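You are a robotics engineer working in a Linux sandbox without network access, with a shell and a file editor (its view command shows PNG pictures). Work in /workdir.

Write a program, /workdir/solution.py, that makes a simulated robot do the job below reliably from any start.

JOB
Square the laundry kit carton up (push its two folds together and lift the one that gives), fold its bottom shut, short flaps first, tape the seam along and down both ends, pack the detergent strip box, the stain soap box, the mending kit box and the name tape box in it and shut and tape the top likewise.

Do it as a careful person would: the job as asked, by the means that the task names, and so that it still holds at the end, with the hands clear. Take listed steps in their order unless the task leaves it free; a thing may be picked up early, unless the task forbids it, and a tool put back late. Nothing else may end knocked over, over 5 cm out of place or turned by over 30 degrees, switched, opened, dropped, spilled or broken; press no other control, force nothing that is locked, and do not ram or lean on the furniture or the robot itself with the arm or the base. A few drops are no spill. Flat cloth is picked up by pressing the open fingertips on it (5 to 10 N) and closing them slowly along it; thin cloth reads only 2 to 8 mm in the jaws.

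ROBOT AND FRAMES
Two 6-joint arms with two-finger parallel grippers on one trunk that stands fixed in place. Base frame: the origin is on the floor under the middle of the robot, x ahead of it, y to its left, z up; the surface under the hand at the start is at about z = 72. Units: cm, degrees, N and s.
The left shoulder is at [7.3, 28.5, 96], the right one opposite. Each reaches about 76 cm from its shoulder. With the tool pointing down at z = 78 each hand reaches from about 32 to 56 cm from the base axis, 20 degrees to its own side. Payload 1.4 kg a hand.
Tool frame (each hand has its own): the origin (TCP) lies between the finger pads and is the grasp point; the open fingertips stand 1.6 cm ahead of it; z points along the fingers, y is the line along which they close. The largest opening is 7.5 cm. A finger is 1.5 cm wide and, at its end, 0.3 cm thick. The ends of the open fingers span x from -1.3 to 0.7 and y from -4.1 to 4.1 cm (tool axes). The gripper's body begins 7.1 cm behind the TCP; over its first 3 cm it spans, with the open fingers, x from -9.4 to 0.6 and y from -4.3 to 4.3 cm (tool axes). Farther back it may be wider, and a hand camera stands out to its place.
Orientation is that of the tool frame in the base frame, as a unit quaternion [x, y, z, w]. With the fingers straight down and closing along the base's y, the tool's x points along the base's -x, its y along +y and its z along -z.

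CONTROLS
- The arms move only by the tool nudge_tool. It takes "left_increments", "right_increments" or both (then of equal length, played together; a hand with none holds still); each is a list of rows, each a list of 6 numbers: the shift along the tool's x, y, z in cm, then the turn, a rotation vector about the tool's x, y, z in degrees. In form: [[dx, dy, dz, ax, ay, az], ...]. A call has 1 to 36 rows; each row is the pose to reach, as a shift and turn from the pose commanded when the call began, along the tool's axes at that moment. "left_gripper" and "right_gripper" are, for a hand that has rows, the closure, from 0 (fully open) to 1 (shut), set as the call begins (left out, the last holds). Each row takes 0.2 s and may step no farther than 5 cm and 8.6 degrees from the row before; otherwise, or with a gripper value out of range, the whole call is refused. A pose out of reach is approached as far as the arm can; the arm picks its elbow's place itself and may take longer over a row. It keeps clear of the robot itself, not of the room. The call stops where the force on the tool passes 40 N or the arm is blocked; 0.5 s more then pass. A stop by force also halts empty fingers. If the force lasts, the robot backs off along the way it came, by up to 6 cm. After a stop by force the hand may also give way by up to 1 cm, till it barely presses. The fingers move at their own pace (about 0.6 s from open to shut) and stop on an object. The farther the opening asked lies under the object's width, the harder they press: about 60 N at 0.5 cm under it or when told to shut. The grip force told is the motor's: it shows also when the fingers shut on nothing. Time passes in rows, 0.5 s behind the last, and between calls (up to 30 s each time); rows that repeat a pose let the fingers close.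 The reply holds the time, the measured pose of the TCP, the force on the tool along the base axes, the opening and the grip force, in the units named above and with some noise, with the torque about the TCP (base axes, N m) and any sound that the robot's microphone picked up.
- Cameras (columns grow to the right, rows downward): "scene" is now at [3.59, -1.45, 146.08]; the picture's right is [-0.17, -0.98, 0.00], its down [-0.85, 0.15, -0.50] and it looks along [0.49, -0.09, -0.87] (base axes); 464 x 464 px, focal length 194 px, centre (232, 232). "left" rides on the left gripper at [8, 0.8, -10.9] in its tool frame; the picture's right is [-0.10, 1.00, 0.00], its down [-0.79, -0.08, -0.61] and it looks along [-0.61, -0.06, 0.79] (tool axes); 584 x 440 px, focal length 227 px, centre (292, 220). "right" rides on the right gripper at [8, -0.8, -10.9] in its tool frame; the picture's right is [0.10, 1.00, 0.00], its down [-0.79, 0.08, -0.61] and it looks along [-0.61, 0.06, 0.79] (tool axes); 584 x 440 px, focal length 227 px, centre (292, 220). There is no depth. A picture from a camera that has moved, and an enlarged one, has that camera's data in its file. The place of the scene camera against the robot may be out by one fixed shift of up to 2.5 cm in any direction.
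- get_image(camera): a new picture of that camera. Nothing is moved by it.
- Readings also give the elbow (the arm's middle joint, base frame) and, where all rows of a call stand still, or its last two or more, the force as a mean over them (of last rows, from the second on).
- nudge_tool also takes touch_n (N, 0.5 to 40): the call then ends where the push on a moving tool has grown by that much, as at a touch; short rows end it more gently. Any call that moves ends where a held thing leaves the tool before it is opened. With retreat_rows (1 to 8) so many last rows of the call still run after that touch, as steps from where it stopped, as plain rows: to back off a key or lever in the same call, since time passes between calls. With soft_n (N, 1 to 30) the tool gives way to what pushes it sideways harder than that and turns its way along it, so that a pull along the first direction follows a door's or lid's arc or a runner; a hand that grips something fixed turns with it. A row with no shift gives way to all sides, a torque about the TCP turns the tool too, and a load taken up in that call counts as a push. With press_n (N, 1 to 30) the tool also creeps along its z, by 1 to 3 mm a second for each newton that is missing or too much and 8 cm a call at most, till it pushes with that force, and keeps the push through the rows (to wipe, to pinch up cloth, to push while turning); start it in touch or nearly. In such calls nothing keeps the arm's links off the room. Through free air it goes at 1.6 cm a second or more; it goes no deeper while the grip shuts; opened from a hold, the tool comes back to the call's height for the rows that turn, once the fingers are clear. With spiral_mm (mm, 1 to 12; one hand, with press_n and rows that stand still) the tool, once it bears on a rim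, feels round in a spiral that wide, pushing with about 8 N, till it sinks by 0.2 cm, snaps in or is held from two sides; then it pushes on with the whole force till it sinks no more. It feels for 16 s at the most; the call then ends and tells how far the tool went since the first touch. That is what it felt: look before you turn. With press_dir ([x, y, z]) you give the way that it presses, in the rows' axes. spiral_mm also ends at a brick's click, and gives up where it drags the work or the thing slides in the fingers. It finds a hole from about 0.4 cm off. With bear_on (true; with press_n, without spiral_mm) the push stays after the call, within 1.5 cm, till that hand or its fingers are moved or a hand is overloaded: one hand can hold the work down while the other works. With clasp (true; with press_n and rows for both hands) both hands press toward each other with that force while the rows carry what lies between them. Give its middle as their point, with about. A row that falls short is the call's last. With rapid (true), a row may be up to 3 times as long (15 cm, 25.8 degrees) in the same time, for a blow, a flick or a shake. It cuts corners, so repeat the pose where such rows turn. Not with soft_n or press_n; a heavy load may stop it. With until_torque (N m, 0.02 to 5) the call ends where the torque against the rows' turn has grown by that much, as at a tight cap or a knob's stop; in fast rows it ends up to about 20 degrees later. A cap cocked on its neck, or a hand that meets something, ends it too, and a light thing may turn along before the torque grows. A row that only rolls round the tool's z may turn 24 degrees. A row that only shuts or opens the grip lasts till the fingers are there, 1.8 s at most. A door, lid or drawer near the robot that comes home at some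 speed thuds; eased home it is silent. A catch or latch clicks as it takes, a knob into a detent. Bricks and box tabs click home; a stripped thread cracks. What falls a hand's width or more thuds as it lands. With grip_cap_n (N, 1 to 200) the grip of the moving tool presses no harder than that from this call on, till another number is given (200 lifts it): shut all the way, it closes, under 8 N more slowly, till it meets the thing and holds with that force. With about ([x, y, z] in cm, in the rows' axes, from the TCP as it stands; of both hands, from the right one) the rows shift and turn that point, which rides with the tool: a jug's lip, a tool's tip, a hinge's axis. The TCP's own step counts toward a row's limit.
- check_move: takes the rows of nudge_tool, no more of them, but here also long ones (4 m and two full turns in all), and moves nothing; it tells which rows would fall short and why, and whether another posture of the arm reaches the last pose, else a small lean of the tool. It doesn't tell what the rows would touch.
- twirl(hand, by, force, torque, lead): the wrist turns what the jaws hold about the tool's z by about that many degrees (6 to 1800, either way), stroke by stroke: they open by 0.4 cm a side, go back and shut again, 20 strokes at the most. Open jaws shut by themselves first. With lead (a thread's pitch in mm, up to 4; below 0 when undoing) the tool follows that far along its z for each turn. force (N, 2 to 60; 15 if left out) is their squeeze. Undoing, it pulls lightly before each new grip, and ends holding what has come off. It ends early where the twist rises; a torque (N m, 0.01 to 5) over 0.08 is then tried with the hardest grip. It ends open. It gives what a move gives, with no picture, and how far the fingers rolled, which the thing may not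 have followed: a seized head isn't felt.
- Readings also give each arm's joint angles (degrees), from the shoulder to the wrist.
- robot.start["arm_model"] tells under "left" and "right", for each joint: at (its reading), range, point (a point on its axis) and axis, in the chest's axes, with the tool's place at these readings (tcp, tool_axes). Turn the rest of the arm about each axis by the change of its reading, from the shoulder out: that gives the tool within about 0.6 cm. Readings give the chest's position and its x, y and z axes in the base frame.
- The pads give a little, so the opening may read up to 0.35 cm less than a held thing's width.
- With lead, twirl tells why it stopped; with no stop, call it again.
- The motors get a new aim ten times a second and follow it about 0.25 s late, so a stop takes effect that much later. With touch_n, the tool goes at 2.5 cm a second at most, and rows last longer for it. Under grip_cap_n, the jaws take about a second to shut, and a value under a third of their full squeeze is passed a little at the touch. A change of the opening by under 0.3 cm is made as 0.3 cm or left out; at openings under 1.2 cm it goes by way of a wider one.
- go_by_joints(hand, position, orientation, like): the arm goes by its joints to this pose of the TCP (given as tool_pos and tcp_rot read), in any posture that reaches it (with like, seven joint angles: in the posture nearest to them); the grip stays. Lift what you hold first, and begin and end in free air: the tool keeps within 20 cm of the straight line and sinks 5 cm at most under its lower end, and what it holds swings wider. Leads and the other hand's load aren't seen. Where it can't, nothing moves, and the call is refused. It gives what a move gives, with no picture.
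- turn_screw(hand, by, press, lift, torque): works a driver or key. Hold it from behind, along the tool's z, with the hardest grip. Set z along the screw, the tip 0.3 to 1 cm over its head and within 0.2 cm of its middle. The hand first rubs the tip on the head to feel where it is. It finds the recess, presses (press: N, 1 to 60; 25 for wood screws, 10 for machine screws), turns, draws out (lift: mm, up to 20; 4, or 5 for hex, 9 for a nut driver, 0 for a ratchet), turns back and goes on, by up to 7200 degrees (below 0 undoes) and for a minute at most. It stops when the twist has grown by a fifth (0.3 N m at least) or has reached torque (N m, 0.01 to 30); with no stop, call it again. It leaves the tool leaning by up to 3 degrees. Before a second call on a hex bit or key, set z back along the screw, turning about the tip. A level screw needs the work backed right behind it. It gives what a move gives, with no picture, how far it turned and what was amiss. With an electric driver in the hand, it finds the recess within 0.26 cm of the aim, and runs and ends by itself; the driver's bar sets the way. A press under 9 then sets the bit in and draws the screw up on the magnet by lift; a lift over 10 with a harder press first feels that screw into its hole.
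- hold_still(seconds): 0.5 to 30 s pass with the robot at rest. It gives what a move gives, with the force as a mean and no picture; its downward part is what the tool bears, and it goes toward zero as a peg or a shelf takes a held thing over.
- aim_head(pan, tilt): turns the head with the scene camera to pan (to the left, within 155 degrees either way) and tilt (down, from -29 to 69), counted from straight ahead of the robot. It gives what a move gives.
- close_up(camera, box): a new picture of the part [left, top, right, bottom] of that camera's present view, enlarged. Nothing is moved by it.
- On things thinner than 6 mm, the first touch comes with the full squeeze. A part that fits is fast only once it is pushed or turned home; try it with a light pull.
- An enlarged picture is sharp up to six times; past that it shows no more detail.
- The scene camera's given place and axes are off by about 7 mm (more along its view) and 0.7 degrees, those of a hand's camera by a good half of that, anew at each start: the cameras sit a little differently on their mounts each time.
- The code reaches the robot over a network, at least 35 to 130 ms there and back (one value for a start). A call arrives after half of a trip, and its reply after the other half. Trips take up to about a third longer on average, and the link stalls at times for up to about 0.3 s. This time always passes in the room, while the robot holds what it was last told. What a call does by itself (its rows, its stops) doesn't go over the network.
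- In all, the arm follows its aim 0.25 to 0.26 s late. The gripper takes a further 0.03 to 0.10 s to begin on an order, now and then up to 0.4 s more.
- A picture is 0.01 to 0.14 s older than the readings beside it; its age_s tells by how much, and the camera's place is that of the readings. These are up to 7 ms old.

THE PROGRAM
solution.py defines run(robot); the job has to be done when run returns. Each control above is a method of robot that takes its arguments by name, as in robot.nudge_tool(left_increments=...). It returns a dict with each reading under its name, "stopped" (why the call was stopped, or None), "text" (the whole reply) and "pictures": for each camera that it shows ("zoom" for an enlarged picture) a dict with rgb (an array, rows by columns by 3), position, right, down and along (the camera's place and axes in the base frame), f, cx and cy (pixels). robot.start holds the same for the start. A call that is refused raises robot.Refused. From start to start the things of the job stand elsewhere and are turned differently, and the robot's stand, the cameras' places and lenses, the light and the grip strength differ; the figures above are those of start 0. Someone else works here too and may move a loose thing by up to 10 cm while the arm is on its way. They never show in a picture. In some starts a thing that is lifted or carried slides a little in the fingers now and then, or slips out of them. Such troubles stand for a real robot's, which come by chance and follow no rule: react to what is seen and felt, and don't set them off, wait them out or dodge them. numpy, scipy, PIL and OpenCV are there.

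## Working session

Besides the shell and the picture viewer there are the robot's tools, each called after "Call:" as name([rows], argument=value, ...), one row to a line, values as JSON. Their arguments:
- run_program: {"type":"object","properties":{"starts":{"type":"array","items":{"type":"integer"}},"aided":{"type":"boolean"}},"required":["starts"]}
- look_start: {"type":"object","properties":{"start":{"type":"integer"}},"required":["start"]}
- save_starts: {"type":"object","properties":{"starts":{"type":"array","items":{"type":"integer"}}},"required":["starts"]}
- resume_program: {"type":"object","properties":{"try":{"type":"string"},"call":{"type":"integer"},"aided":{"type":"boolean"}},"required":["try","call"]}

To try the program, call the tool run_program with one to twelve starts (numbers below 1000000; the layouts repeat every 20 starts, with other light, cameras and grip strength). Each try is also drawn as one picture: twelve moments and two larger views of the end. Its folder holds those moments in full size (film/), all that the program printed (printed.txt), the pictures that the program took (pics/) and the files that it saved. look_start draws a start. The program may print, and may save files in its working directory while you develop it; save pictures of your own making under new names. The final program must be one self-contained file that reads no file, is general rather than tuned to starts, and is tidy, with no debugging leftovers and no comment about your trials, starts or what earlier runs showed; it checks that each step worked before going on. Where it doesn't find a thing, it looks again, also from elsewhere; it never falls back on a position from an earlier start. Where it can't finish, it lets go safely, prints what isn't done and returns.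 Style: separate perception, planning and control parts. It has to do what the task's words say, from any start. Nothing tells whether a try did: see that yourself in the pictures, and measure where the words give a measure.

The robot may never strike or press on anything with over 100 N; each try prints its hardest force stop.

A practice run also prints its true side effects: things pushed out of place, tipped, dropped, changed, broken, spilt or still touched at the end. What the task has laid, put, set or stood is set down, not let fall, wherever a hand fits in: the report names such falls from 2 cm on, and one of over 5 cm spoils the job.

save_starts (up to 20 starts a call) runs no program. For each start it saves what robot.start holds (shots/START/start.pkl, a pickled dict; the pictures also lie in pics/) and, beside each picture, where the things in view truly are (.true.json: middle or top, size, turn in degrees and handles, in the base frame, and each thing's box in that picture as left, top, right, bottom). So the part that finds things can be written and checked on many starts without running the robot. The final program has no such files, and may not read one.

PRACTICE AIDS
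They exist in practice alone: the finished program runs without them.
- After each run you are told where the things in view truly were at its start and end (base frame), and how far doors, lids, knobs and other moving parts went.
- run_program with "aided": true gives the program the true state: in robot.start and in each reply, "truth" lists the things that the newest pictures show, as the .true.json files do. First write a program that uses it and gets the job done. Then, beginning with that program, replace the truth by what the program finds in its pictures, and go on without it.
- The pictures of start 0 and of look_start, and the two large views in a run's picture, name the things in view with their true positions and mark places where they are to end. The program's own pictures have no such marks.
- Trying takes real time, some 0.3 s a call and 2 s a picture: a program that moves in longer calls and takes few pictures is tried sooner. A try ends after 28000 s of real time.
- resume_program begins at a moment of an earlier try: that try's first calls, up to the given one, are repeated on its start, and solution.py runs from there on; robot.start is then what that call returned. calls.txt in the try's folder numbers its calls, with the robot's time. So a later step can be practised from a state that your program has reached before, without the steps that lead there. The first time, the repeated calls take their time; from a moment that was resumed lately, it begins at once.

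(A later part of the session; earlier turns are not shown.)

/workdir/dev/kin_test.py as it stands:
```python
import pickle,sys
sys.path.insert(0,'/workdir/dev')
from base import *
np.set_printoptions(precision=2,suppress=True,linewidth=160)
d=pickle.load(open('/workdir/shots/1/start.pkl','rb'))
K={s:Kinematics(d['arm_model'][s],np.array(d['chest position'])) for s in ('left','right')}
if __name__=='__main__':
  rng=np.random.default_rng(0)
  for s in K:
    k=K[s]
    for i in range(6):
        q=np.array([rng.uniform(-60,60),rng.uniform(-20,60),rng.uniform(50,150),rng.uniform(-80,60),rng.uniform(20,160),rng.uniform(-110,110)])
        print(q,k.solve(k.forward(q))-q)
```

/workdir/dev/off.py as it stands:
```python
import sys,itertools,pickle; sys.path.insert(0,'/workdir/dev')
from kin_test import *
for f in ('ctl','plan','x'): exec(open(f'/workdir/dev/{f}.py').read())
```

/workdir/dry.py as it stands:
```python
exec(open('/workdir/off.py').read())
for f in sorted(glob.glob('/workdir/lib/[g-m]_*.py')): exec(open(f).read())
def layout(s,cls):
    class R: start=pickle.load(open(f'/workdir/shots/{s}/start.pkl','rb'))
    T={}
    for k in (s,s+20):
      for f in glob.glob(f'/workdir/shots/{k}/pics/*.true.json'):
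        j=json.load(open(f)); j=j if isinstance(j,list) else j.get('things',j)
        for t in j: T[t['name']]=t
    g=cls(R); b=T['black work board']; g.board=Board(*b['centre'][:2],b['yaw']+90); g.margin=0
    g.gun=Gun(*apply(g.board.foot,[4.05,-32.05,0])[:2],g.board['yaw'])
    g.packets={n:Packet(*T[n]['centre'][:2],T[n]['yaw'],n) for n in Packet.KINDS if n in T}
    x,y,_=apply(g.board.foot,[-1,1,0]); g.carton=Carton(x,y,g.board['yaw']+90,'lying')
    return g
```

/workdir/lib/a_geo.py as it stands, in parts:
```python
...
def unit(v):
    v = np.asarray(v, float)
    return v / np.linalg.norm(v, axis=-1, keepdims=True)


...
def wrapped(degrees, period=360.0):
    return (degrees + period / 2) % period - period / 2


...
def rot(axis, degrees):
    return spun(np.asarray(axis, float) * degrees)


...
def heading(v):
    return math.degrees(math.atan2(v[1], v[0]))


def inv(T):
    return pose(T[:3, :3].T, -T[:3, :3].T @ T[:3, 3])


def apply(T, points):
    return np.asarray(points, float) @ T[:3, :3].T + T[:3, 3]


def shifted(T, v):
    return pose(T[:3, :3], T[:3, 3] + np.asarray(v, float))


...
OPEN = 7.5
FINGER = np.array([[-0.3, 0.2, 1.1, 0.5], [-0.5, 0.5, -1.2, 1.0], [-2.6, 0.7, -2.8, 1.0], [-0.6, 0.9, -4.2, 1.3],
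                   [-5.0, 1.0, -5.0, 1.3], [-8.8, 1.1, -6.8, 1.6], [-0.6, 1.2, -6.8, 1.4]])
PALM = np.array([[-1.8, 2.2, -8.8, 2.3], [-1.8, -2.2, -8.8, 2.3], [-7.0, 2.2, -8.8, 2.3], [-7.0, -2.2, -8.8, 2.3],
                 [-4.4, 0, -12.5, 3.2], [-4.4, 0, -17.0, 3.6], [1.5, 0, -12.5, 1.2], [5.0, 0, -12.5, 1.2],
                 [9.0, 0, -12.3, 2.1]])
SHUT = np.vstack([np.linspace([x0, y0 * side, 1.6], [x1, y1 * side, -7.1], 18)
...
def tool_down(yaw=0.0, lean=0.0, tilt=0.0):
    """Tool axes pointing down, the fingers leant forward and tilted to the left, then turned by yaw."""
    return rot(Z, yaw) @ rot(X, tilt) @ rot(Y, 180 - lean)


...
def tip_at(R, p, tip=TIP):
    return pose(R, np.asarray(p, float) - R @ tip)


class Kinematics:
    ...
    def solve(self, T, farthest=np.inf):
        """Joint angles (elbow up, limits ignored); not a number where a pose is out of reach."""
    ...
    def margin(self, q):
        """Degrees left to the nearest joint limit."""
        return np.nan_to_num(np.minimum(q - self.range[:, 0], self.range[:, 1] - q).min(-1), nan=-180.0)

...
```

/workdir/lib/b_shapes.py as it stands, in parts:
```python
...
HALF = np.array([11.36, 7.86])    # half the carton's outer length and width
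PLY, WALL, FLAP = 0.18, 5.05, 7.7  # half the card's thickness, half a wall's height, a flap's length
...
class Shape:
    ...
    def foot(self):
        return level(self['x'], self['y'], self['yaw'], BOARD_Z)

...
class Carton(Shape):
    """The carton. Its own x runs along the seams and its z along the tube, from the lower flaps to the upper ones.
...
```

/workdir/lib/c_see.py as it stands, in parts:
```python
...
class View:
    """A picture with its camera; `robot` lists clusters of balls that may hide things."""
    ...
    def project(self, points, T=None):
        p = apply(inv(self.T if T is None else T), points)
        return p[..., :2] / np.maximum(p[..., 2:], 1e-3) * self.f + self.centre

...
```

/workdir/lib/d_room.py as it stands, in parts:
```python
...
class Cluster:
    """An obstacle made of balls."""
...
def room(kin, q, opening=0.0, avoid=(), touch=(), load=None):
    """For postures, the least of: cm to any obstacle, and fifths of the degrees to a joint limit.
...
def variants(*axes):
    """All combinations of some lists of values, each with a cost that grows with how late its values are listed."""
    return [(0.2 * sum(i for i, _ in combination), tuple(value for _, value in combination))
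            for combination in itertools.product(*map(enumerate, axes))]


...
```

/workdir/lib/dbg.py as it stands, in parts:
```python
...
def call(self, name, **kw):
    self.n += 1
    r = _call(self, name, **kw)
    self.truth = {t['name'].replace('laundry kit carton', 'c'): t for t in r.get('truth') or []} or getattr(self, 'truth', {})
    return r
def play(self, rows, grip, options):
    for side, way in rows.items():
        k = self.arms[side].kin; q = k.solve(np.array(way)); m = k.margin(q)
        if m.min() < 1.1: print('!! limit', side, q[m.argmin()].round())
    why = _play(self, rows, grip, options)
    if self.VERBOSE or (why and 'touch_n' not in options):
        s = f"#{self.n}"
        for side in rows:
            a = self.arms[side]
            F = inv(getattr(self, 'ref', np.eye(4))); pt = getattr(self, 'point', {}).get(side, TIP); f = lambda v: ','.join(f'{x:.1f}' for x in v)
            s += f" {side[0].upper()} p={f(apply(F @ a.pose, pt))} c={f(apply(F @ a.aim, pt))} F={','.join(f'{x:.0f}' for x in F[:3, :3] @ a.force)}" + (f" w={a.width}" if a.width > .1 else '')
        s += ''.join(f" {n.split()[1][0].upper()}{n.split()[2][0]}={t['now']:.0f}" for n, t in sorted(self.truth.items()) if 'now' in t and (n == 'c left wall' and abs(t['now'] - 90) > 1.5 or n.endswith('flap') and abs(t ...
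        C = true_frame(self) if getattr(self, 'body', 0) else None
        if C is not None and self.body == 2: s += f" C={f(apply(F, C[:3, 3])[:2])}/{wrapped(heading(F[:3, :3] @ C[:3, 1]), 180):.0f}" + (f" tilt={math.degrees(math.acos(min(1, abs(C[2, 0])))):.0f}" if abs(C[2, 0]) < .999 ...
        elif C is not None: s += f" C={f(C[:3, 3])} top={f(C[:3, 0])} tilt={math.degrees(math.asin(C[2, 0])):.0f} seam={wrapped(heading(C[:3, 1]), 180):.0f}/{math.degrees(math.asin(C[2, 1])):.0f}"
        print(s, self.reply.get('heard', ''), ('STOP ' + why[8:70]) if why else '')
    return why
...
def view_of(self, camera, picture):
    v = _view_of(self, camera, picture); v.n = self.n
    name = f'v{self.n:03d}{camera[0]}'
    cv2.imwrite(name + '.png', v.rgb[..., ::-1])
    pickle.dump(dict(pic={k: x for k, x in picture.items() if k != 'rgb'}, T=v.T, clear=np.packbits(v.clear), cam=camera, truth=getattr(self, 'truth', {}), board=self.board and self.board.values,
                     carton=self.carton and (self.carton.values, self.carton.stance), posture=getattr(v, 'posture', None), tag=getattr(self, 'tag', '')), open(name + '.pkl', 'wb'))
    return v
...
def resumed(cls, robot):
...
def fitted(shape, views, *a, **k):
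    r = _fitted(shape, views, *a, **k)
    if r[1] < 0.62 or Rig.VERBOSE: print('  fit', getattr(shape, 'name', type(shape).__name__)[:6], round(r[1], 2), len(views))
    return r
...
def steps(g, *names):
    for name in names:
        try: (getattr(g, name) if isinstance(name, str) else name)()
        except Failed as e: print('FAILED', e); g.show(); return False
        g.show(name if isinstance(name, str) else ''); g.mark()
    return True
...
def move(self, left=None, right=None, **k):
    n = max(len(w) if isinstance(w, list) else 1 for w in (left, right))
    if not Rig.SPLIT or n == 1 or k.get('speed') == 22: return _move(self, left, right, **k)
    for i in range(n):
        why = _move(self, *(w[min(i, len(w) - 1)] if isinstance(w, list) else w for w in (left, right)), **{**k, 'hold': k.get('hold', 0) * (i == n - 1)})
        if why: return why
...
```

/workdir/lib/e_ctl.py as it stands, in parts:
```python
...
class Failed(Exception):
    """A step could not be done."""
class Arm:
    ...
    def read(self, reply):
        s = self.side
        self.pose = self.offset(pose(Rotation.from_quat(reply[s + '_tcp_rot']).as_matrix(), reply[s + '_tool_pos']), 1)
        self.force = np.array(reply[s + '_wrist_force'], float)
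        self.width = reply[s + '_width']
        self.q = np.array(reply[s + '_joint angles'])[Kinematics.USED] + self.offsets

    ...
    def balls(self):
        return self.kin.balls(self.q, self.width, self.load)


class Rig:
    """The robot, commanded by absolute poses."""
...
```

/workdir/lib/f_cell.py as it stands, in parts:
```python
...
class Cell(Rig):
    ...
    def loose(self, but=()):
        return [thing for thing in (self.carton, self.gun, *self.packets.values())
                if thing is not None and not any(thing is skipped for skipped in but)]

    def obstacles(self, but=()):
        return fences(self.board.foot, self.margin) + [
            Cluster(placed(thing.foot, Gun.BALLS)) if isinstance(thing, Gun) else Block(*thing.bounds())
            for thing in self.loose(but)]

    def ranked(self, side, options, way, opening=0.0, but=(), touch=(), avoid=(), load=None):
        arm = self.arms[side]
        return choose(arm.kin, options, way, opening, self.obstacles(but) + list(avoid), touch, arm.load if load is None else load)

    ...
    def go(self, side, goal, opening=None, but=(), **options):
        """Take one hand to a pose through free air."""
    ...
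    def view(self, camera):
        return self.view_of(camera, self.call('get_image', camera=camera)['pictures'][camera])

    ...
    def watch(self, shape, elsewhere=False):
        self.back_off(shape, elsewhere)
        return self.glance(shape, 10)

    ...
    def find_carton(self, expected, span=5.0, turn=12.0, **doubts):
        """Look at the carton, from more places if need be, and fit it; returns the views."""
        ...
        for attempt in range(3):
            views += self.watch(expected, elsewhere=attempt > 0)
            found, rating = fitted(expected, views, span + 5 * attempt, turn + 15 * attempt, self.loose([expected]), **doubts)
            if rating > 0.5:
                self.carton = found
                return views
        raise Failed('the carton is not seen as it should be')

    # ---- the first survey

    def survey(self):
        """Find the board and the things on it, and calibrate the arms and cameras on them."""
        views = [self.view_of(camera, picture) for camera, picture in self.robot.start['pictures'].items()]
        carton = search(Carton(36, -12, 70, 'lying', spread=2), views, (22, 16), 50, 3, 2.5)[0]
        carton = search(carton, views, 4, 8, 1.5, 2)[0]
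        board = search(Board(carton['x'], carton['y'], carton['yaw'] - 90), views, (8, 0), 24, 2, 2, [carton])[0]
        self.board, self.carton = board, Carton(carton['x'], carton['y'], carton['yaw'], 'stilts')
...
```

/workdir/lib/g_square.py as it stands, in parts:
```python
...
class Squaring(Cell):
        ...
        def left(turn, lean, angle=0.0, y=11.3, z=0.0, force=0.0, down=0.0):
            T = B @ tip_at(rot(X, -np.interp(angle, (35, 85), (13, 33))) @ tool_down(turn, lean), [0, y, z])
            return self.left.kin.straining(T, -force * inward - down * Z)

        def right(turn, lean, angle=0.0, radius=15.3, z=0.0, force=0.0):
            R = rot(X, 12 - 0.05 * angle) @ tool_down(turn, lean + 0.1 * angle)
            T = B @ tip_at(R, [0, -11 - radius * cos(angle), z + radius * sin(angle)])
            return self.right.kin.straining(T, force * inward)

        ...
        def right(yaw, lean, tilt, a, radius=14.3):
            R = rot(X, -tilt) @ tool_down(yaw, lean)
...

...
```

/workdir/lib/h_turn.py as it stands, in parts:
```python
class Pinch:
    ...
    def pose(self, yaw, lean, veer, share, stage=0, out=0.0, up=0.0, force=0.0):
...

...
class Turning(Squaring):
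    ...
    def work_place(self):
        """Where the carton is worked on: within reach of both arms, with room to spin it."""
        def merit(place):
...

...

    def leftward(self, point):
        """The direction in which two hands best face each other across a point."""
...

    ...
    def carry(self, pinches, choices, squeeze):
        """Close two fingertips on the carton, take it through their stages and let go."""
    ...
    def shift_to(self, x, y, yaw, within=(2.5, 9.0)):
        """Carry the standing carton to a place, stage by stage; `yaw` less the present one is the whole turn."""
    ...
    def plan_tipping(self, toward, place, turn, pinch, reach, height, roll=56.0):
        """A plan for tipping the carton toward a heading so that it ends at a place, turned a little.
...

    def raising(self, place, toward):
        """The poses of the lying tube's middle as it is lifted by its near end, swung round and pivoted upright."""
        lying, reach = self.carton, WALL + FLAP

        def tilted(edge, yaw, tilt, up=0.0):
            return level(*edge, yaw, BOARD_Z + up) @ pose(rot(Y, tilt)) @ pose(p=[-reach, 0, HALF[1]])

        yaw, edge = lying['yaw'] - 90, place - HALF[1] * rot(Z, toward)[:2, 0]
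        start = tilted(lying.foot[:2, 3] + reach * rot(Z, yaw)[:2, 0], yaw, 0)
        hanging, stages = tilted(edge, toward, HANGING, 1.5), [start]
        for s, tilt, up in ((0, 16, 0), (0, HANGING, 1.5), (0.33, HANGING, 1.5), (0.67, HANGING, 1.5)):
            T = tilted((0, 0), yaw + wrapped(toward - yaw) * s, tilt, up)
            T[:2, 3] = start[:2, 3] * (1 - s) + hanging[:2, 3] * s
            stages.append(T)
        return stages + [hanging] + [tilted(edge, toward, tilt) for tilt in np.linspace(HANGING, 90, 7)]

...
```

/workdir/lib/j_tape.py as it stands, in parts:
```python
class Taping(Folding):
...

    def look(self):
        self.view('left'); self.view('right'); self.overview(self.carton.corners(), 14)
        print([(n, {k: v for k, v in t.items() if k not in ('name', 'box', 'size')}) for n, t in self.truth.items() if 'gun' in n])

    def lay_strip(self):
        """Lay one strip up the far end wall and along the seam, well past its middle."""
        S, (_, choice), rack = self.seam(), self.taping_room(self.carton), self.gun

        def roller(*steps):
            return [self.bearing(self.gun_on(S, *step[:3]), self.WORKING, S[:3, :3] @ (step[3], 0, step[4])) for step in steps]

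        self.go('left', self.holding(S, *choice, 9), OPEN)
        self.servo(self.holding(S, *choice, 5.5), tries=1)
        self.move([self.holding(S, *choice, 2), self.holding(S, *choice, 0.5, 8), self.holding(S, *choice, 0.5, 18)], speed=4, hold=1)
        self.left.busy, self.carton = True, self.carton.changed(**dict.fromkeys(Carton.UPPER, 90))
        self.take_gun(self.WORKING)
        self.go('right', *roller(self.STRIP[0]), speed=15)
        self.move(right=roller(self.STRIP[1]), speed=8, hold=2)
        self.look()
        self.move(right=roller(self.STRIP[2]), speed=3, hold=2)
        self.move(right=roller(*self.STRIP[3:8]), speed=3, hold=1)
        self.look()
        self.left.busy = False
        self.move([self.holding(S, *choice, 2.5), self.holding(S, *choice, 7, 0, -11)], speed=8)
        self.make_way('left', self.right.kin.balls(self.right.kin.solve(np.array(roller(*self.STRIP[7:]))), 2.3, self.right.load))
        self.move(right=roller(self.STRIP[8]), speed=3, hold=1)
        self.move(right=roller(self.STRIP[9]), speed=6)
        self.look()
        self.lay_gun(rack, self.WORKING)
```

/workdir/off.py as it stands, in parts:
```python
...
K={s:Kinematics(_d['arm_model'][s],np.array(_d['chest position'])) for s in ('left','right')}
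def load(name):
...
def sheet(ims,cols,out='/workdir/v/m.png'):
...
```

View /workdir/v/m.png

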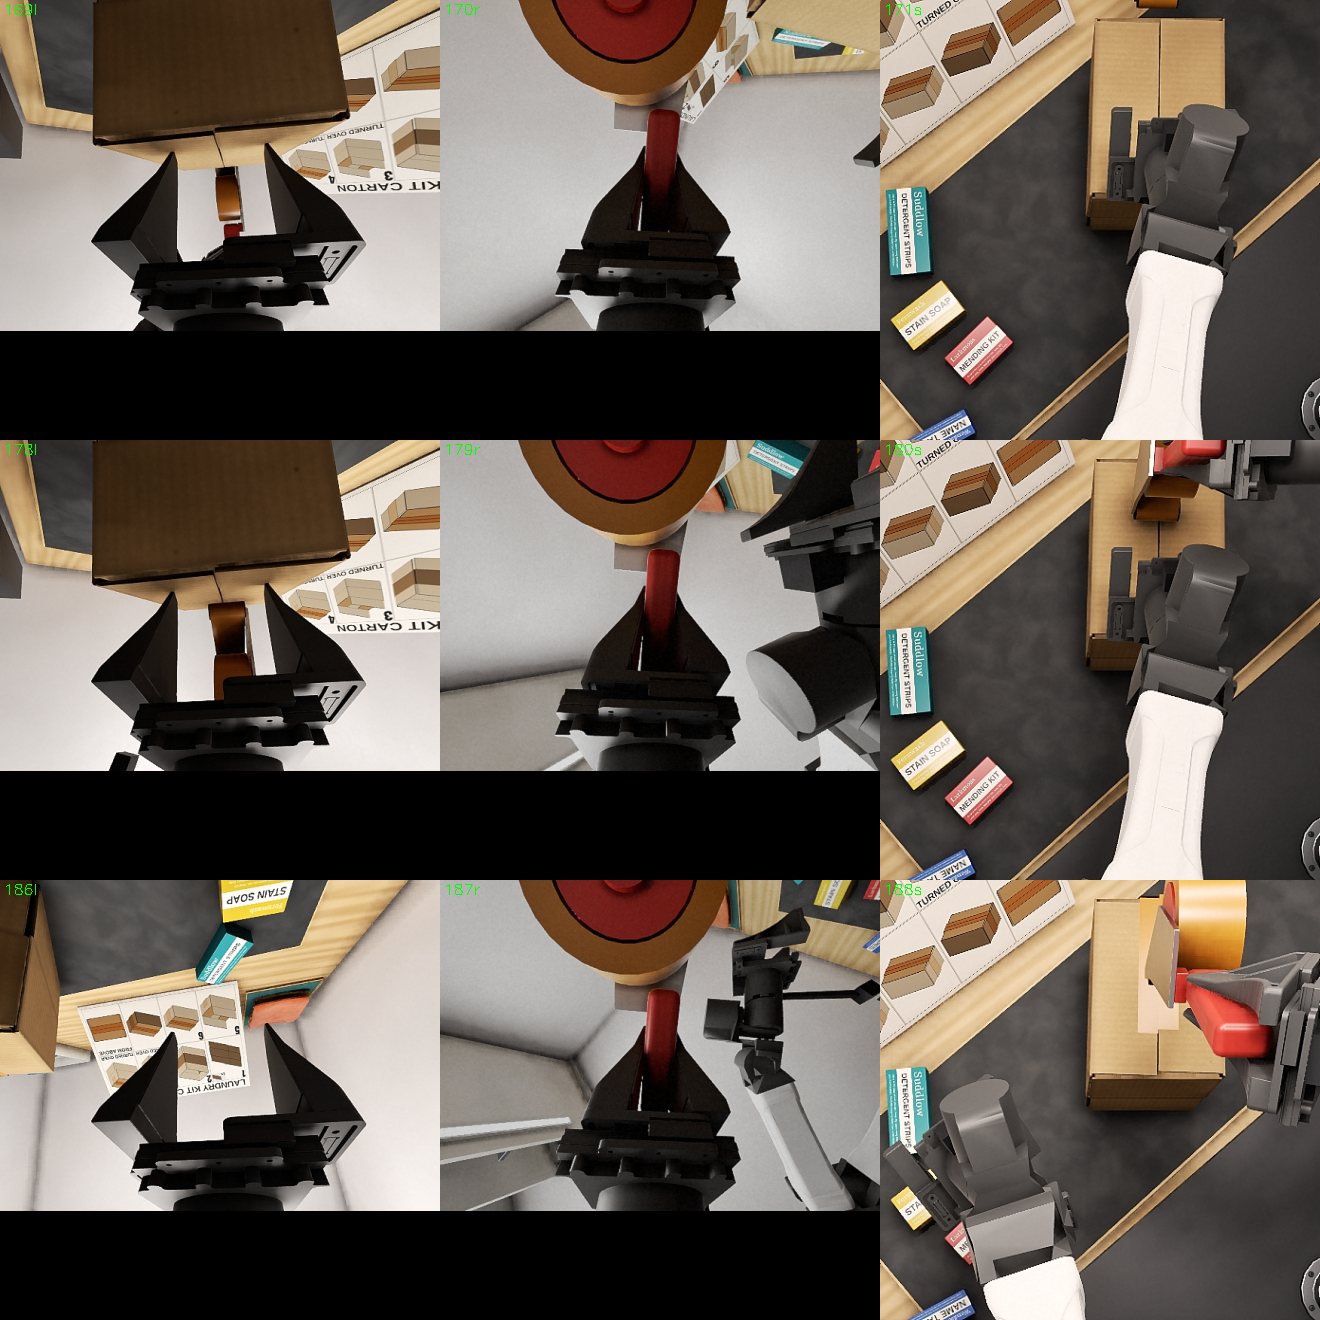

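```bash
cd /workdir; cat > t.py <<'E'
exec(open('/workdir/dry.py').read())
best=[]
for s in range(40):
    try: d=pickle.load(open(f'/workdir/shots/{s}/start.pkl','rb'))
    except Exception: continue
    class R: start=d
    g=Rig(R)
    for cam,side in (('right','left'),('left','right')):
        v=View(d['pictures'][cam]); T=g.arms[side].pose; p=apply(T,[[9,0,-12],[-9,0,-7],[0,0,1]]); u=v.project(p)
        if (u>10).all() and (u<v.size-10).all(): best.append((abs(unit(p[0]-v.T[:3,3])@T[:3,1]),s,cam,side,v,T))
best.sort(key=lambda b:-b[0]); print([b[:3] for b in best[:8]])
ims=[]
for b in best[:2]:
    v,T=b[4:]; k=4; im=cv2.resize(v.rgb,None,fx=k,fy=k,interpolation=cv2.INTER_CUBIC); im=(255*(im/255.)**.6).astype(np.uint8)
    for x in range(-12,14,2):
        for z in range(-20,3,2):
            u=(v.project(apply(T,[x,0,z]))+.5)*k; cv2.circle(im,tuple(u.astype(int)),2,(255,0,0) if x%10==0 or z%10==0 else (0,255,0),-1)
    c=((v.project(apply(T,[0,0,-9]))+.5)*k).astype(int); ims.append(im[max(0,c[1]-330):c[1]+330,max(0,c[0]-330):c[0]+330])
if ims: sheet(ims,2)
for z in (76,80,86,92,97):
    print(z,[ (lean,max([r for r in np.arange(25,70,.5) if K['left'].margin(K['left'].solve(tip_at(tool_down(0,lean),[7.3+r,28.5,z-1.6])))>3],default=0)) for lean in (-15,-8,0,8,15,25,35)])
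E
python3 t.py
```

```text
[]
76 [(-15, np.float64(40.0)), (-8, np.float64(43.0)), (0, np.float64(46.5)), (8, np.float64(50.0)), (15, np.float64(53.0)), (25, np.float64(57.5)), (35, np.float64(62.0))]
80 [(-15, np.float64(39.5)), (-8, np.float64(42.5)), (0, np.float64(46.0)), (8, np.float64(49.5)), (15, np.float64(52.5)), (25, np.float64(57.0)), (35, np.float64(61.5))]
86 [(-15, np.float64(36.5)), (-8, np.float64(41.0)), (0, np.float64(44.5)), (8, np.float64(48.0)), (15, np.float64(51.5)), (25, np.float64(56.0)), (35, np.float64(60.5))]
92 [(-15, np.float64(31.0)), (-8, np.float64(36.5)), (0, np.float64(42.0)), (8, np.float64(46.0)), (15, np.float64(49.0)), (25, np.float64(54.0)), (35, np.float64(58.5))]
97 [(-15, 0), (-8, np.float64(29.5)), (0, np.float64(37.0)), (8, np.float64(43.5)), (15, np.float64(46.5)), (25, np.float64(51.5)), (35, np.float64(56.5))]
```

```bash
cd /workdir; python3 - <<'E'
s=open('/workdir/lib/h_turn.py').read()
s=s.replace('''    def raising(self''','''    def turn_over(self, place):
        """Tip the carton from its stilts onto a long wall, and on to its shut end."""
        lower, upper = dict.fromkeys(Carton.LOWER, 90), dict.fromkeys(Carton.UPPER, 90)
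        for _ in range(5):
            if self.carton.stance == 'upright':
                return
            if self.carton.stance == 'stilts':
                self.shift_to(*place, self.carton['yaw'] + wrapped(heading(self.leftward(place)) - self.carton['yaw'], 180), (5, 15))
                ways, tipping = (self.carton['yaw'] - 90, self.carton['yaw'] + 90), ((-5, 14), HALF[1], WALL + FLAP)
            else:
                ways, tipping = (self.carton['yaw'] - 90,), ((-3.2, 12), WALL + PLY, HALF[1])
            turn = np.clip(wrapped(heading(self.leftward(place)) - self.carton['yaw'], 180), -20, 20)
            plans = {toward: self.plan_tipping(toward, place, turn, *tipping) for toward in ways}
            toward = max(plans, key=lambda toward: plans[toward][0])
            print('  tip', {round(k): round(v[0], 1) for k, v in plans.items()})
            if plans[toward][0] < -0.5:
                raise Failed('the hands cannot tip the carton')
            self.carry(*plans[toward][1:], 8.0)
            yaw = toward + turn + 90
            stances = [Carton(*place, yaw, 'lying', **upper), Carton(*place, yaw, 'upright', **lower), Carton(*place, yaw, 'stilts', **upper)]
            self.find_stance(stances[self.carton.stance == 'lying':] + stances[:self.carton.stance == 'lying'])

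    def raising(self''')
open('/workdir/lib/h_turn.py','w').write(s)
s=open('/workdir/lib/f_cell.py').read()
s=s.replace('''    # ---- the first survey''','''    def find_stance(self, stances):
        """Find the carton in one of several stances, the first of which is expected."""
        self.carton, views = stances[0], []
        for attempt in range(3):
            views += self.watch(stances[0], elsewhere=attempt > 0)
            fits = []
            for stance in stances:
                fits.append(fitted(stance, views, 9 + 4 * attempt, 20 + 20 * attempt, self.loose([stances[0]])))
                if fits[0][1] > 0.7:
                    break
            found, rating = max(fits, key=lambda fit: fit[1])
            if rating > 0.5:
                self.carton = found
                return
        raise Failed('the carton is not seen as it should be')

    # ---- the first survey''')
open('/workdir/lib/f_cell.py','w').write(s)
s=open('/workdir/lib/j_tape.py').read()
import re
s=s.replace("        self.look()\n","")
s=s[:s.index("    def look(self)")]+s[s.index("    def lay_strip"):]
open('/workdir/lib/j_tape.py','w').write(s)
s=open('/workdir/lib/dbg.py').read()
s=s.replace("if not Rig.SPLIT or n == 1 or k.get('speed') == 22:","if not Rig.SPLIT or n == 1 or k.get('spin') == 42:")
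s=s.replace("and abs(t['now'] - 90) > 1.5 or n.endswith('flap') and abs(t['now']) > 3 and abs(t['now'] - 90) > 2))","and abs(t['now'] - 90) > 3 or n.endswith('flap') and abs(t['now'] - self.__dict__.setdefault('was', {}).get(n, 0)) > 3 and not self.was.update({n: t['now']})))")
open('/workdir/lib/dbg.py','w').write(s)
E
cat > lib/x3.py <<'E'
def run(robot):
    g=resumed(Taping,robot); Rig.VERBOSE=False; g.body=1; p=g.work_place()
    def side():
        T=pose(tool_down(0,0),[42,-24,101]); g.go('right',T,3.0)
        C=pose(np.column_stack([-X,-Z,-Y]) if np.linalg.det(np.column_stack([-X,-Z,-Y]))>0 else np.column_stack([X,-Z,-Y]),[0,0,0])
        best=None
        for roll in range(0,360,10):
            for pitch in (0,10,20):
                A=pose(C[:3,:3]@rot(Z,roll)@rot(X,-pitch),[42,8,111])@inv(g.left.mount)
                m=room(g.left.kin,g.left.kin.solve(A),OPEN,g.obstacles()+[Cluster(g.right.balls())])
                if best is None or m>best[0]: best=m,A
        print(best[0]); g.go('left',best[1],hold=3)
        v=g.view('left'); u=v.project(apply(g.right.pose,[0,0,-9])); print(u)
        z=g.view_of('left',g.call('close_up',camera='left',box=[int(x) for x in (*np.clip(u-110,0,[364,220]),*np.clip(u-110,0,[364,220])+220)])['pictures']['zoom'])
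        pickle.dump(g.right.pose,open('rp.pkl','wb'))
    def tip():
        Rig.VERBOSE=True; g.turn_over(p)
    steps(g,side,lambda: g.find_carton(g.carton),lambda: g.shift_to(36,-12,g.carton['yaw']-185),g.lay_strip,lambda: g.find_carton(g.carton),tip)
E
./mk a_ b_ c_ d_ e_ f_ g_ h_ i_ j_ dbg x3
```

```text
(no output)
```

Call:
resume_program(try="087_start37", call=221, aided=true)

```text
start 37: the program crashed; ended at 573 s after 67 calls; force stops 0; side effects: none; picture: runs/088_start37/film.png
truly, at the start (base frame, cm): laundry kit carton middle [33.6, 5.5, 73.1], turned -89.0 degrees; detergent strip box middle [47.8, 25.0, 74.3], turned 145.0 degrees; laundry kit carton inside top [29.1, 5.4, 80.7], turned -89.0 degrees; stain soap box middle [36.9, 30.1, 74.4], turned -92.0 degrees; mending kit box middle [29.0, 27.9, 74.0], turned -86.0 degrees; name tape box middle [23.6, 39.0, 74.1], turned 78.0 degrees; laundry kit carton back bottom flap middle [25.0, -9.7, 74.0], turned to 0.0 degrees (shut 90.0, open 0.0); laundry kit carton front bottom flap middle [24.7, 5.3, 73.1], turned to 0.0 degrees (shut 90.0, open 0.0); laundry kit carton back wall middle [33.9, -9.5, 74.0], turned to 178.0 degrees (shut 90.0, open 0.0); black work board middle [34.8, -3.0, 72.4], turned -89.0 degrees; laundry kit carton left bottom flap middle [25.0, 8.8, 73.7], turned to 0.0 degrees (shut 90.0, open 0.0); laundry kit carton left wall middle [33.5, 9.0, 73.7], turned to 2.0 degrees (shut 90.0, open 0.0); laundry kit carton back top flap middle [42.8, -9.3, 74.0], turned to 0.0 degrees (shut 90.0, open 0.0); laundry kit carton front top flap middle [42.4, 5.7, 73.1], turned to 0.0 degrees (shut 90.0, open 0.0); laundry kit carton left top flap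 middle [42.0, 9.2, 73.7], turned to 0.0 degrees (shut 90.0, open 0.0); red tape gun middle [35.9, -35.9, 75.8], turned 1.0 degrees
truly, at the end (base frame, cm): laundry kit carton middle [32.7, -17.3, 85.5], turned -38.0 degrees; detergent strip box middle [47.8, 24.9, 74.3], turned 145.0 degrees; laundry kit carton inside top [37.5, -11.3, 90.0], turned -38.0 degrees; stain soap box middle [37.0, 30.1, 74.4], turned -92.0 degrees; mending kit box middle [29.0, 27.9, 74.0], turned -86.0 degrees; name tape box middle [23.6, 38.9, 74.1], turned 78.0 degrees; laundry kit carton right bottom flap middle [43.0, -15.8, 90.1], turned to 92.3 degrees (shut 90.0, open 0.0); laundry kit carton right wall middle [46.0, -18.1, 85.5], turned to 91.9 degrees (shut 90.0, open 0.0); laundry kit carton left bottom flap middle [31.5, -6.4, 89.5], turned to 101.6 degrees (shut 90.0, open 0.0); laundry kit carton left wall middle [28.5, -4.2, 85.5], turned to 91.9 degrees (shut 90.0, open 0.0); laundry kit carton front bottom flap middle [35.1, -14.4, 90.6], turned to 90.4 degrees (shut 90.0, open 0.0); laundry kit carton back bottom flap middle [39.5, -8.0, 90.6], turned to 90.6 degrees (shut 90.0, open 0.0); laundry kit carton right top flap middle [46.0, -18.1, 77.1], turned to 0.0 degrees (shut 90.0, open 0.0); laundry kit carton left top flap middle [28.5, -4.2, 77.1], turned to 0.0 degrees (shut 90.0, open 0.0); laundry kit carton back wall middle [41.8, -5.0, 85.5], turned to 88.1 degrees (shut 90.0, open 0.0); red tape gun middle [37.0, -32.8, 75.8], turned 49.0 degrees
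truly, parts that move: laundry kit carton back bottom flap turns from 90 (shut) to 0 (open) degrees: 0 at the start, 0 to 90.6 on the way, 90.6 at the end; laundry kit carton front bottom flap turns from 90 (shut) to 0 (open) degrees: 0 at the start, 0 to 90.4 on the way, 90.4 at the end; laundry kit carton back wall turns from 90 (shut) to 0 (open) degrees: 178 at the start, 87.6 to 178 on the way, 88.1 at the end; laundry kit carton left bottom flap turns from 90 (shut) to 0 (open) degrees: 0 at the start, 0 to 101.7 on the way, 101.6 at the end; laundry kit carton left wall turns from 90 (shut) to 0 (open) degrees: 2 at the start, 2 to 91.9 on the way, 91.9 at the end; laundry kit carton back top flap turns from 90 (shut) to 0 (open) degrees: 0 at the start, -0.5 to 0.5 on the way, 0.1 at the end; laundry kit carton front top flap turns from 90 (shut) to 0 (open) degrees: 0 at the start, 0 to 2.7 on the way, 0.9 at the end; laundry kit carton left top flap turns from 90 (shut) to 0 (open) degrees: 0 at the start, 0 to 0 on the way, 0 at the end
"solution.py", line 1981, in run
    steps(g,side,lambda: g.find_carton(g.carton),lambda: g.shift_to(36,-12,g.carton['yaw']-185),g.lay_strip,lambda: g.find_carton(g.carton),tip)
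    ~~~~~^^^^^^^^^^^^^^^^^^^^^^^^^^^^^^^^^^^^^^^^^^^^^^^^^^^^^^^^^^^^^^^^^^^^^^^^^^^^^^^^^^^^^^^^^^^^^^^^^^^^^^^^^^^^^^^^^^^^^^^^^^^^^^^^^^^^^^^
  File "solution.py", line 1951, in steps
    try: (getattr(g, name) if isinstance(name, str) else name)()
         ~~~~~~~~~~~~~~~~~~~~~~~~~~~~~~~~~~~~~~~~~~~~~~~~~~~~~^^
  File "solution.py", line 1980, in tip
    Rig.VERBOSE=True; g.turn_over(p)
                      ~~~~~~~~~~~^^^
  File "solution.py", line 1567, in turn_over
    self.shift_to(*place, self.carton['yaw'] + wrapped(heading(self.leftward(place)) - self.carton['yaw'], 180), (5, 15))
    ~~~~~~~~~~~~~^^^^^^^^^^^^^^^^^^^^^^^^^^^^^^^^^^^^^^^^^^^^^^^^^^^^^^^^^^^^^^^^^^^^^^^^^^^^^^^^^^^^^^^^^^^^^^^^^^^^^^^^
  File "solution.py", line 1538, in shift_to
    self.carry(pinches, choices, 5.0)
    ~~~~~~~~~~^^^^^^^^^^^^^^^^^^^^^^^
  File "solution.py", line 1498, in carry
    self.go_both(*poses(0, 3, 5), 0.0)
    ~~~~~~~~~~~~^^^^^^^^^^^^^^^^^^^^^^
  File "solution.py", line 1096, in go_both
    self.go(side, goals[side], opening, **options)
    ~~~~~~~^^^^^^^^^^^^^^^^^^^^^^^^^^^^^^^^^^^^^^^
  File "solution.py", line 1074, in go
    if not self.follow(side, postures, goal, grip=None if opening is None else {side: opening}, **options):
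           ~~~~~~~~~~~^^^^^^^^^^^^^^^^^^^^^^^^^^^^^^^^^^^^^^^^^^^^^^^^^^^^^^^^^^^^^^^^^^^^^^^^^^^^^^^^^^^^
  File "solution.py", line 1004, in follow
    return self.move(**{side: way[:-1] + [goal]}, **{'speed': 22, 'spin': 42, **options})
           ~~~~~~~~~^^^^^^^^^^^^^^^^^^^^^^^^^^^^^^^^^^^^^^^^^^^^^^^^^^^^^^^^^^^^^^^^^^^^^
  File "solution.py", line 1959, in move
    if not Rig.SPLIT or n == 1 or k.get('spin') == 42: return _move(self, left, right, **k)
                                                              ~~~~~^^^^^^^^^^^^^^^^^^^^^^^^
  File "solution.py", line 934, in move
    why = self.play({side: way[first:first + size] for side, way in rows.items()}, grip or {}, options)
  File "solution.py", line 1867, in play
    elif C is not None: s += f" C={f(C[:3, 3])} top={f(C[:3, 0])} tilt={math.degrees(math.asin(C[2, 0])):.0f} seam={wrapped(heading(C[:3, 1]), 180):.0f}/{math.degrees(math.asin(C[2, 1])):.0f}"
                                                                                     ~~~~~~~~~^^^^^^^^^
ValueError: math domain error
```

```bash
cd /workdir; sed -i 's/math.asin(C\[2, 0\])/math.asin(np.clip(C[2, 0], -1, 1))/; s/math.asin(C\[2, 1\])/math.asin(np.clip(C[2, 1], -1, 1))/' lib/dbg.py; grep -v Error runs/088_start37/printed.txt | cut -c1-170 | head -16; ls runs/088_start37/*.png | head -4; cat > t.py <<'E'
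exec(open('/workdir/off.py').read())
fs=sorted(glob.glob('/workdir/runs/088_start37/v*l.png')); v=load(fs[1][:-4]); T=pickle.load(open('/workdir/runs/088_start37/rp.pkl','rb'))
print(apply(inv(T),v.T[:3,3]), v.rgb.shape)
k=900/v.rgb.shape[0]; im=cv2.resize(v.rgb,None,fx=k,fy=k,interpolation=cv2.INTER_CUBIC); im=(255*(im/255.)**.6).astype(np.uint8)
for x in range(-12,14):
    for z in range(-20,3):
        if x%2==0 and z%2==0:
            u=(v.project(apply(T,[x,0,z]))+.5)*k; cv2.circle(im,tuple(u.astype(int)),2,(255,0,0) if x%10==0 or z%10==0 else (0,255,0),-1)
sheet([im],1)
E
python3 t.py
```

```text
resumed 087_start37 221 0.5
!! limit right [ 8. 34. 54. 89. 90.  8.]
11.742425824361806
[291.45 167.68]
#225 t=414  true[35.8 -7.3 85.5] seam-42 top[-0.  0. -1.] Bb=90 Fb=90 Lw=92 Rb=92 Rw=92 | [35.4 -7.9 85.6] -43 
#229 t=420  true[35.8 -7.4 85.5] seam-42 top[-0. -0. -1.] Bb=90 Fb=90 Lb=102 Lw=92 Rb=92 Rw=92 | [35.1 -7.6 85.6] -43 
#254 t=477  true[ 37.  -11.2  85.5] seam-39 top[-0. -0. -1.] Bb=90 Fb=90 Ft=2 Lb=102 Lw=92 Rb=92 Rw=92 | [ 36.3 -11.8  85.6] -41 
#281 t=557  true[ 37.3 -11.2  85.5] seam-38 top[ 0. -0. -1.] Bb=91 Fb=90 Lb=102 Lw=92 Rb=92 Rw=92 | [ 36.3 -11.8  85.6] -41 
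#285 t=561  true[ 37.3 -11.2  85.5] seam-38 top[ 0. -0. -1.] Bb=91 Fb=90 Lb=102 Lw=92 Rb=92 Rw=92 | [ 36.5 -11.5  85.6] -39 
  pair 2.8 ((60, 38, 0, 0.6), (60, 38, -30, 0.3))
  pair -99.0 ((0, 38, 0, 0.6), (60, 38, 0, 0.6))
#286 R p=-0.6,-14.4,-4.0 c=-0.5,-14.5,-4.2 F=-1,-0,-1 Bb=91 Fb=90 Lb=102 Rb=92 C=37.3,-11.2,85.5 top=0.0,-0.0,-1.0 tilt=-90 seam=-38/-0  
#287 R p=21.7,-12.4,-14.7 c=22.0,-12.5,-14.8 F=-0,1,-1 C=37.3,-11.2,85.5 top=0.0,-0.0,-1.0 tilt=-90 seam=-38/-0  
Traceback (most recent call last):
runs/088_start37/film.png
runs/088_start37/v224l.png
runs/088_start37/v225l.png
runs/088_start37/v227s.png
[ 1.29 31.92 -9.75] (440, 584, 3)
```

View /workdir/v/m.png

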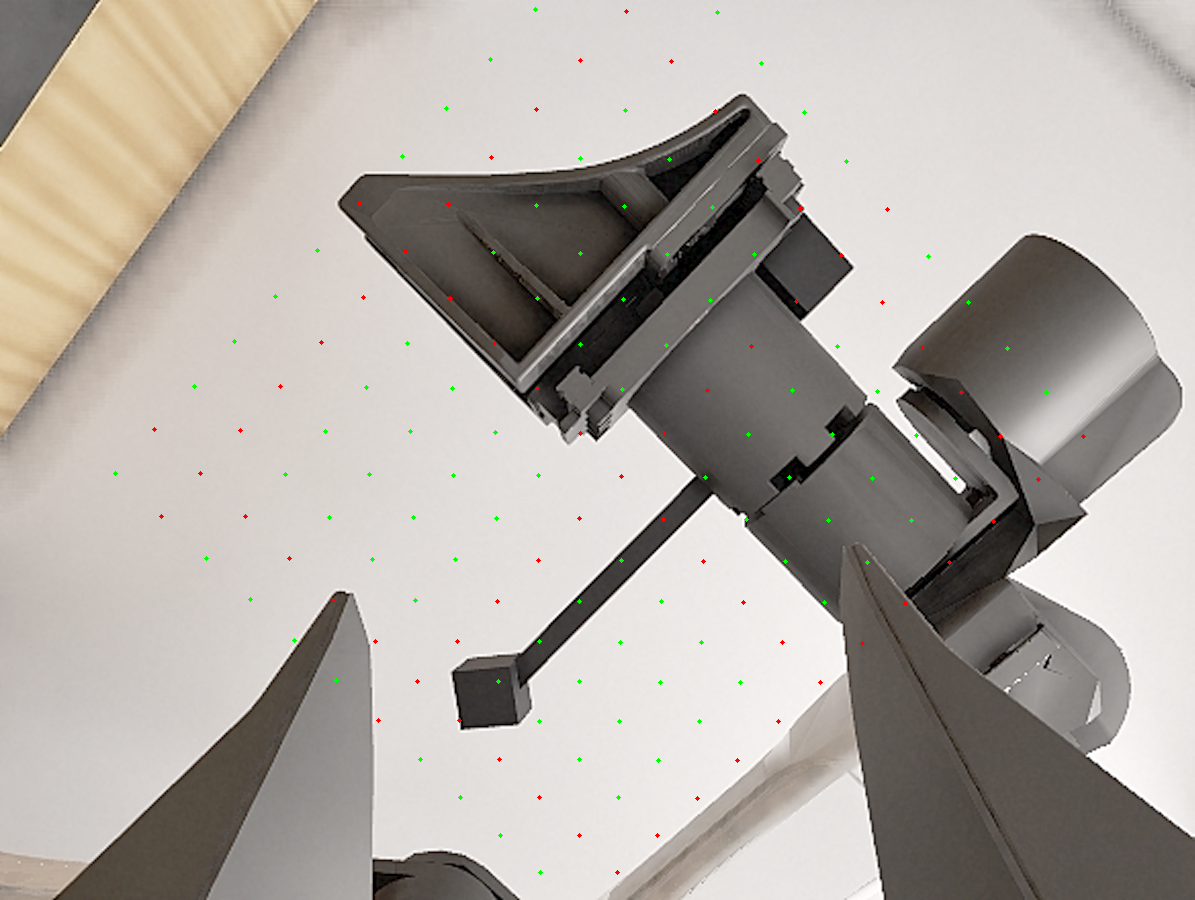

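```bash
cd /workdir; python3 - <<'E'
s=open('/workdir/lib/a_geo.py').read()
s=s.replace('''[-5.0, 1.0, -5.0, 1.3], [-8.8, 1.1, -6.8, 1.6], [-0.6, 1.2, -6.8, 1.4]])''','''[-5.0, 1.0, -5.3, 1.3], [-8.3, 1.2, -7.2, 1.4], [-0.6, 1.2, -6.8, 1.4]])''')
s=s.replace('''[1.5, 0, -12.5, 1.2], [5.0, 0, -12.5, 1.2],
                 [9.0, 0, -12.3, 2.1]])''','''[1.5, 0, -12.6, 1.0], [5.0, 0, -12.4, 1.0],
                 [8.7, 0, -12.0, 1.7]])''')
open('/workdir/lib/a_geo.py','w').write(s)
E
cat > t.py <<'E'
exec(open('/workdir/dry.py').read())
for s in range(20):
    g=layout(s,Taping); T={}
    for k in (s,s+20):
      for f in glob.glob(f'/workdir/shots/{k}/pics/*.true.json'):
        j=json.load(open(f)); j=j if isinstance(j,list) else j.get('things',j)
        for t in j: T[t['name']]=t
    out=[]
    for n,p in g.packets.items():
        def way(flip,off,lean,tilt):
            A=p.foot@pose(rot(Z,flip))@tip_at(tool_down(0,lean,tilt),[off,0,max(.6,2*p.half[2]-1.9)]); return [A,shifted(A,5*Z)]
        r=[max((g.ranked(side,variants((0,180),(0,2,-2),leans,(0,)),way,min(7.5,2*p.half[1]+1.8),but=[p,g.carton])[0][1],side[0]) for side in sides) for leans,sides in (((15,8,22),('left',)),((0,15,30,40,-10),('left','right')))]
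        z=T[n]['centre'][2]-p.half[2]-72.9
        out.append(f"{n[0]}({p['x']:.0f},{p['y']:.0f},{wrapped(p['yaw'],180):.0f}{'' if abs(z)<.2 else f',z{z:.1f}'}) {r[0][0]:.1f}"+('' if r[0][0]>.5 else f"/{r[1][0]:.1f}{r[1][1]}"))
    print(s,g.work_place().round(),' '.join(out))
E
python3 t.py
```

```text
0 [ 33. -28.] d(51,-18,-47) -99.0/4.0r s(59,-6,-78) -99.0/-99.0r m(44,-6,53) -0.8/3.2r n(51,6,61) 1.6
1 [34. -9.] d(42,12,25) 4.0 s(27,26,-90) 1.0 m(30,15,77) 2.3 n(20,25,-80) -1.1/-0.7l
2 [37. -8.] d(55,23,0,z-0.2) 0.4/2.0l s(40,17,-84) 2.5 m(31,20,-87) 2.1 n(33,32,89) 4.0
3 [36. -8.] d(54,16,46) 2.0 s(42,18,87) 1.3 m(34,16,-87) 0.5 n(32,25,-21) 3.0
4 [ 37. -10.] d(51,9,-80) 3.9 s(48,23,86) 3.7 m(32,14,-27) 3.9 n(29,23,-5) 2.0
5 [37. -9.] d(53,10,-53) 2.7 s(39,24,49) 3.6 m(34,12,-85) 1.1 n(27,14,89) 1.0
6 [ 37. -15.] d(47,16,88) 4.0 s(36,23,-13) 2.3 m(32,13,-88) 4.0 n(35,5,-1) 1.9
7 [37. -9.] d(54,18,18) 0.9 s(40,17,-65) 2.0 m(32,20,-89) 1.1 n(24,22,85) 1.2
8 [ 39. -13.] d(55,12,-17) 4.0 s(46,27,-52) 4.0 m(38,15,-89) 4.0 n(35,7,1) 2.7
9 [ 37. -24.] d(61,-19,-7) -99.0/3.3r s(56,2,-75) 0.6 m(41,-4,-49) 1.9 n(45,4,42) 4.0
10 [ 36. -18.] d(59,-16,22) -99.0/3.8r s(67,-7,-32) -99.0/-99.0r m(49,-1,49) -99.0/1.3r n(45,6,43) 1.1
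11 [ 36. -10.] d(44,14,75) 4.0 s(36,26,18) 4.0 m(31,14,-86) 2.7 n(24,8,87) 2.4
12 [ 36. -10.] d(50,9,51) 3.0 s(32,20,-87) 2.4 m(44,24,5) 4.0 n(24,15,87) 2.6
13 [37. -9.] d(50,16,-76) 1.4 s(34,26,13) 4.0 m(31,14,-88) 1.1 n(23,17,86) 1.1
14 [ 38. -10.] d(60,24,-19,z-0.2) -0.8/1.3l s(32,38,-4) 2.3 m(46,36,-1) 4.0 n(28,28,87) 4.0
15 [ 36. -10.] d(54,18,-31) 0.3/2.9l s(41,11,-7) 4.0 m(31,12,-70) 1.3 n(24,18,87) 2.3
16 [ 36. -10.] d(51,13,1) 2.5 s(45,23,-52) 4.0 m(30,25,-65) 2.7 n(30,13,89) 4.0
17 [36. -8.] d(48,25,-35) 3.5 s(37,30,88) 1.3 m(29,28,-86) 0.4/0.7r n(24,39,78) 3.0
18 [37. -9.] d(48,25,-58) 4.0 s(35,25,-63) 2.9 m(35,36,-7) 1.6 n(28,27,86) 0.9
19 [ 37. -10.] d(55,28,-47) -1.7/0.9l s(40,27,-85) 1.8 m(32,29,-89) 1.0 n(24,31,85) 1.1
```

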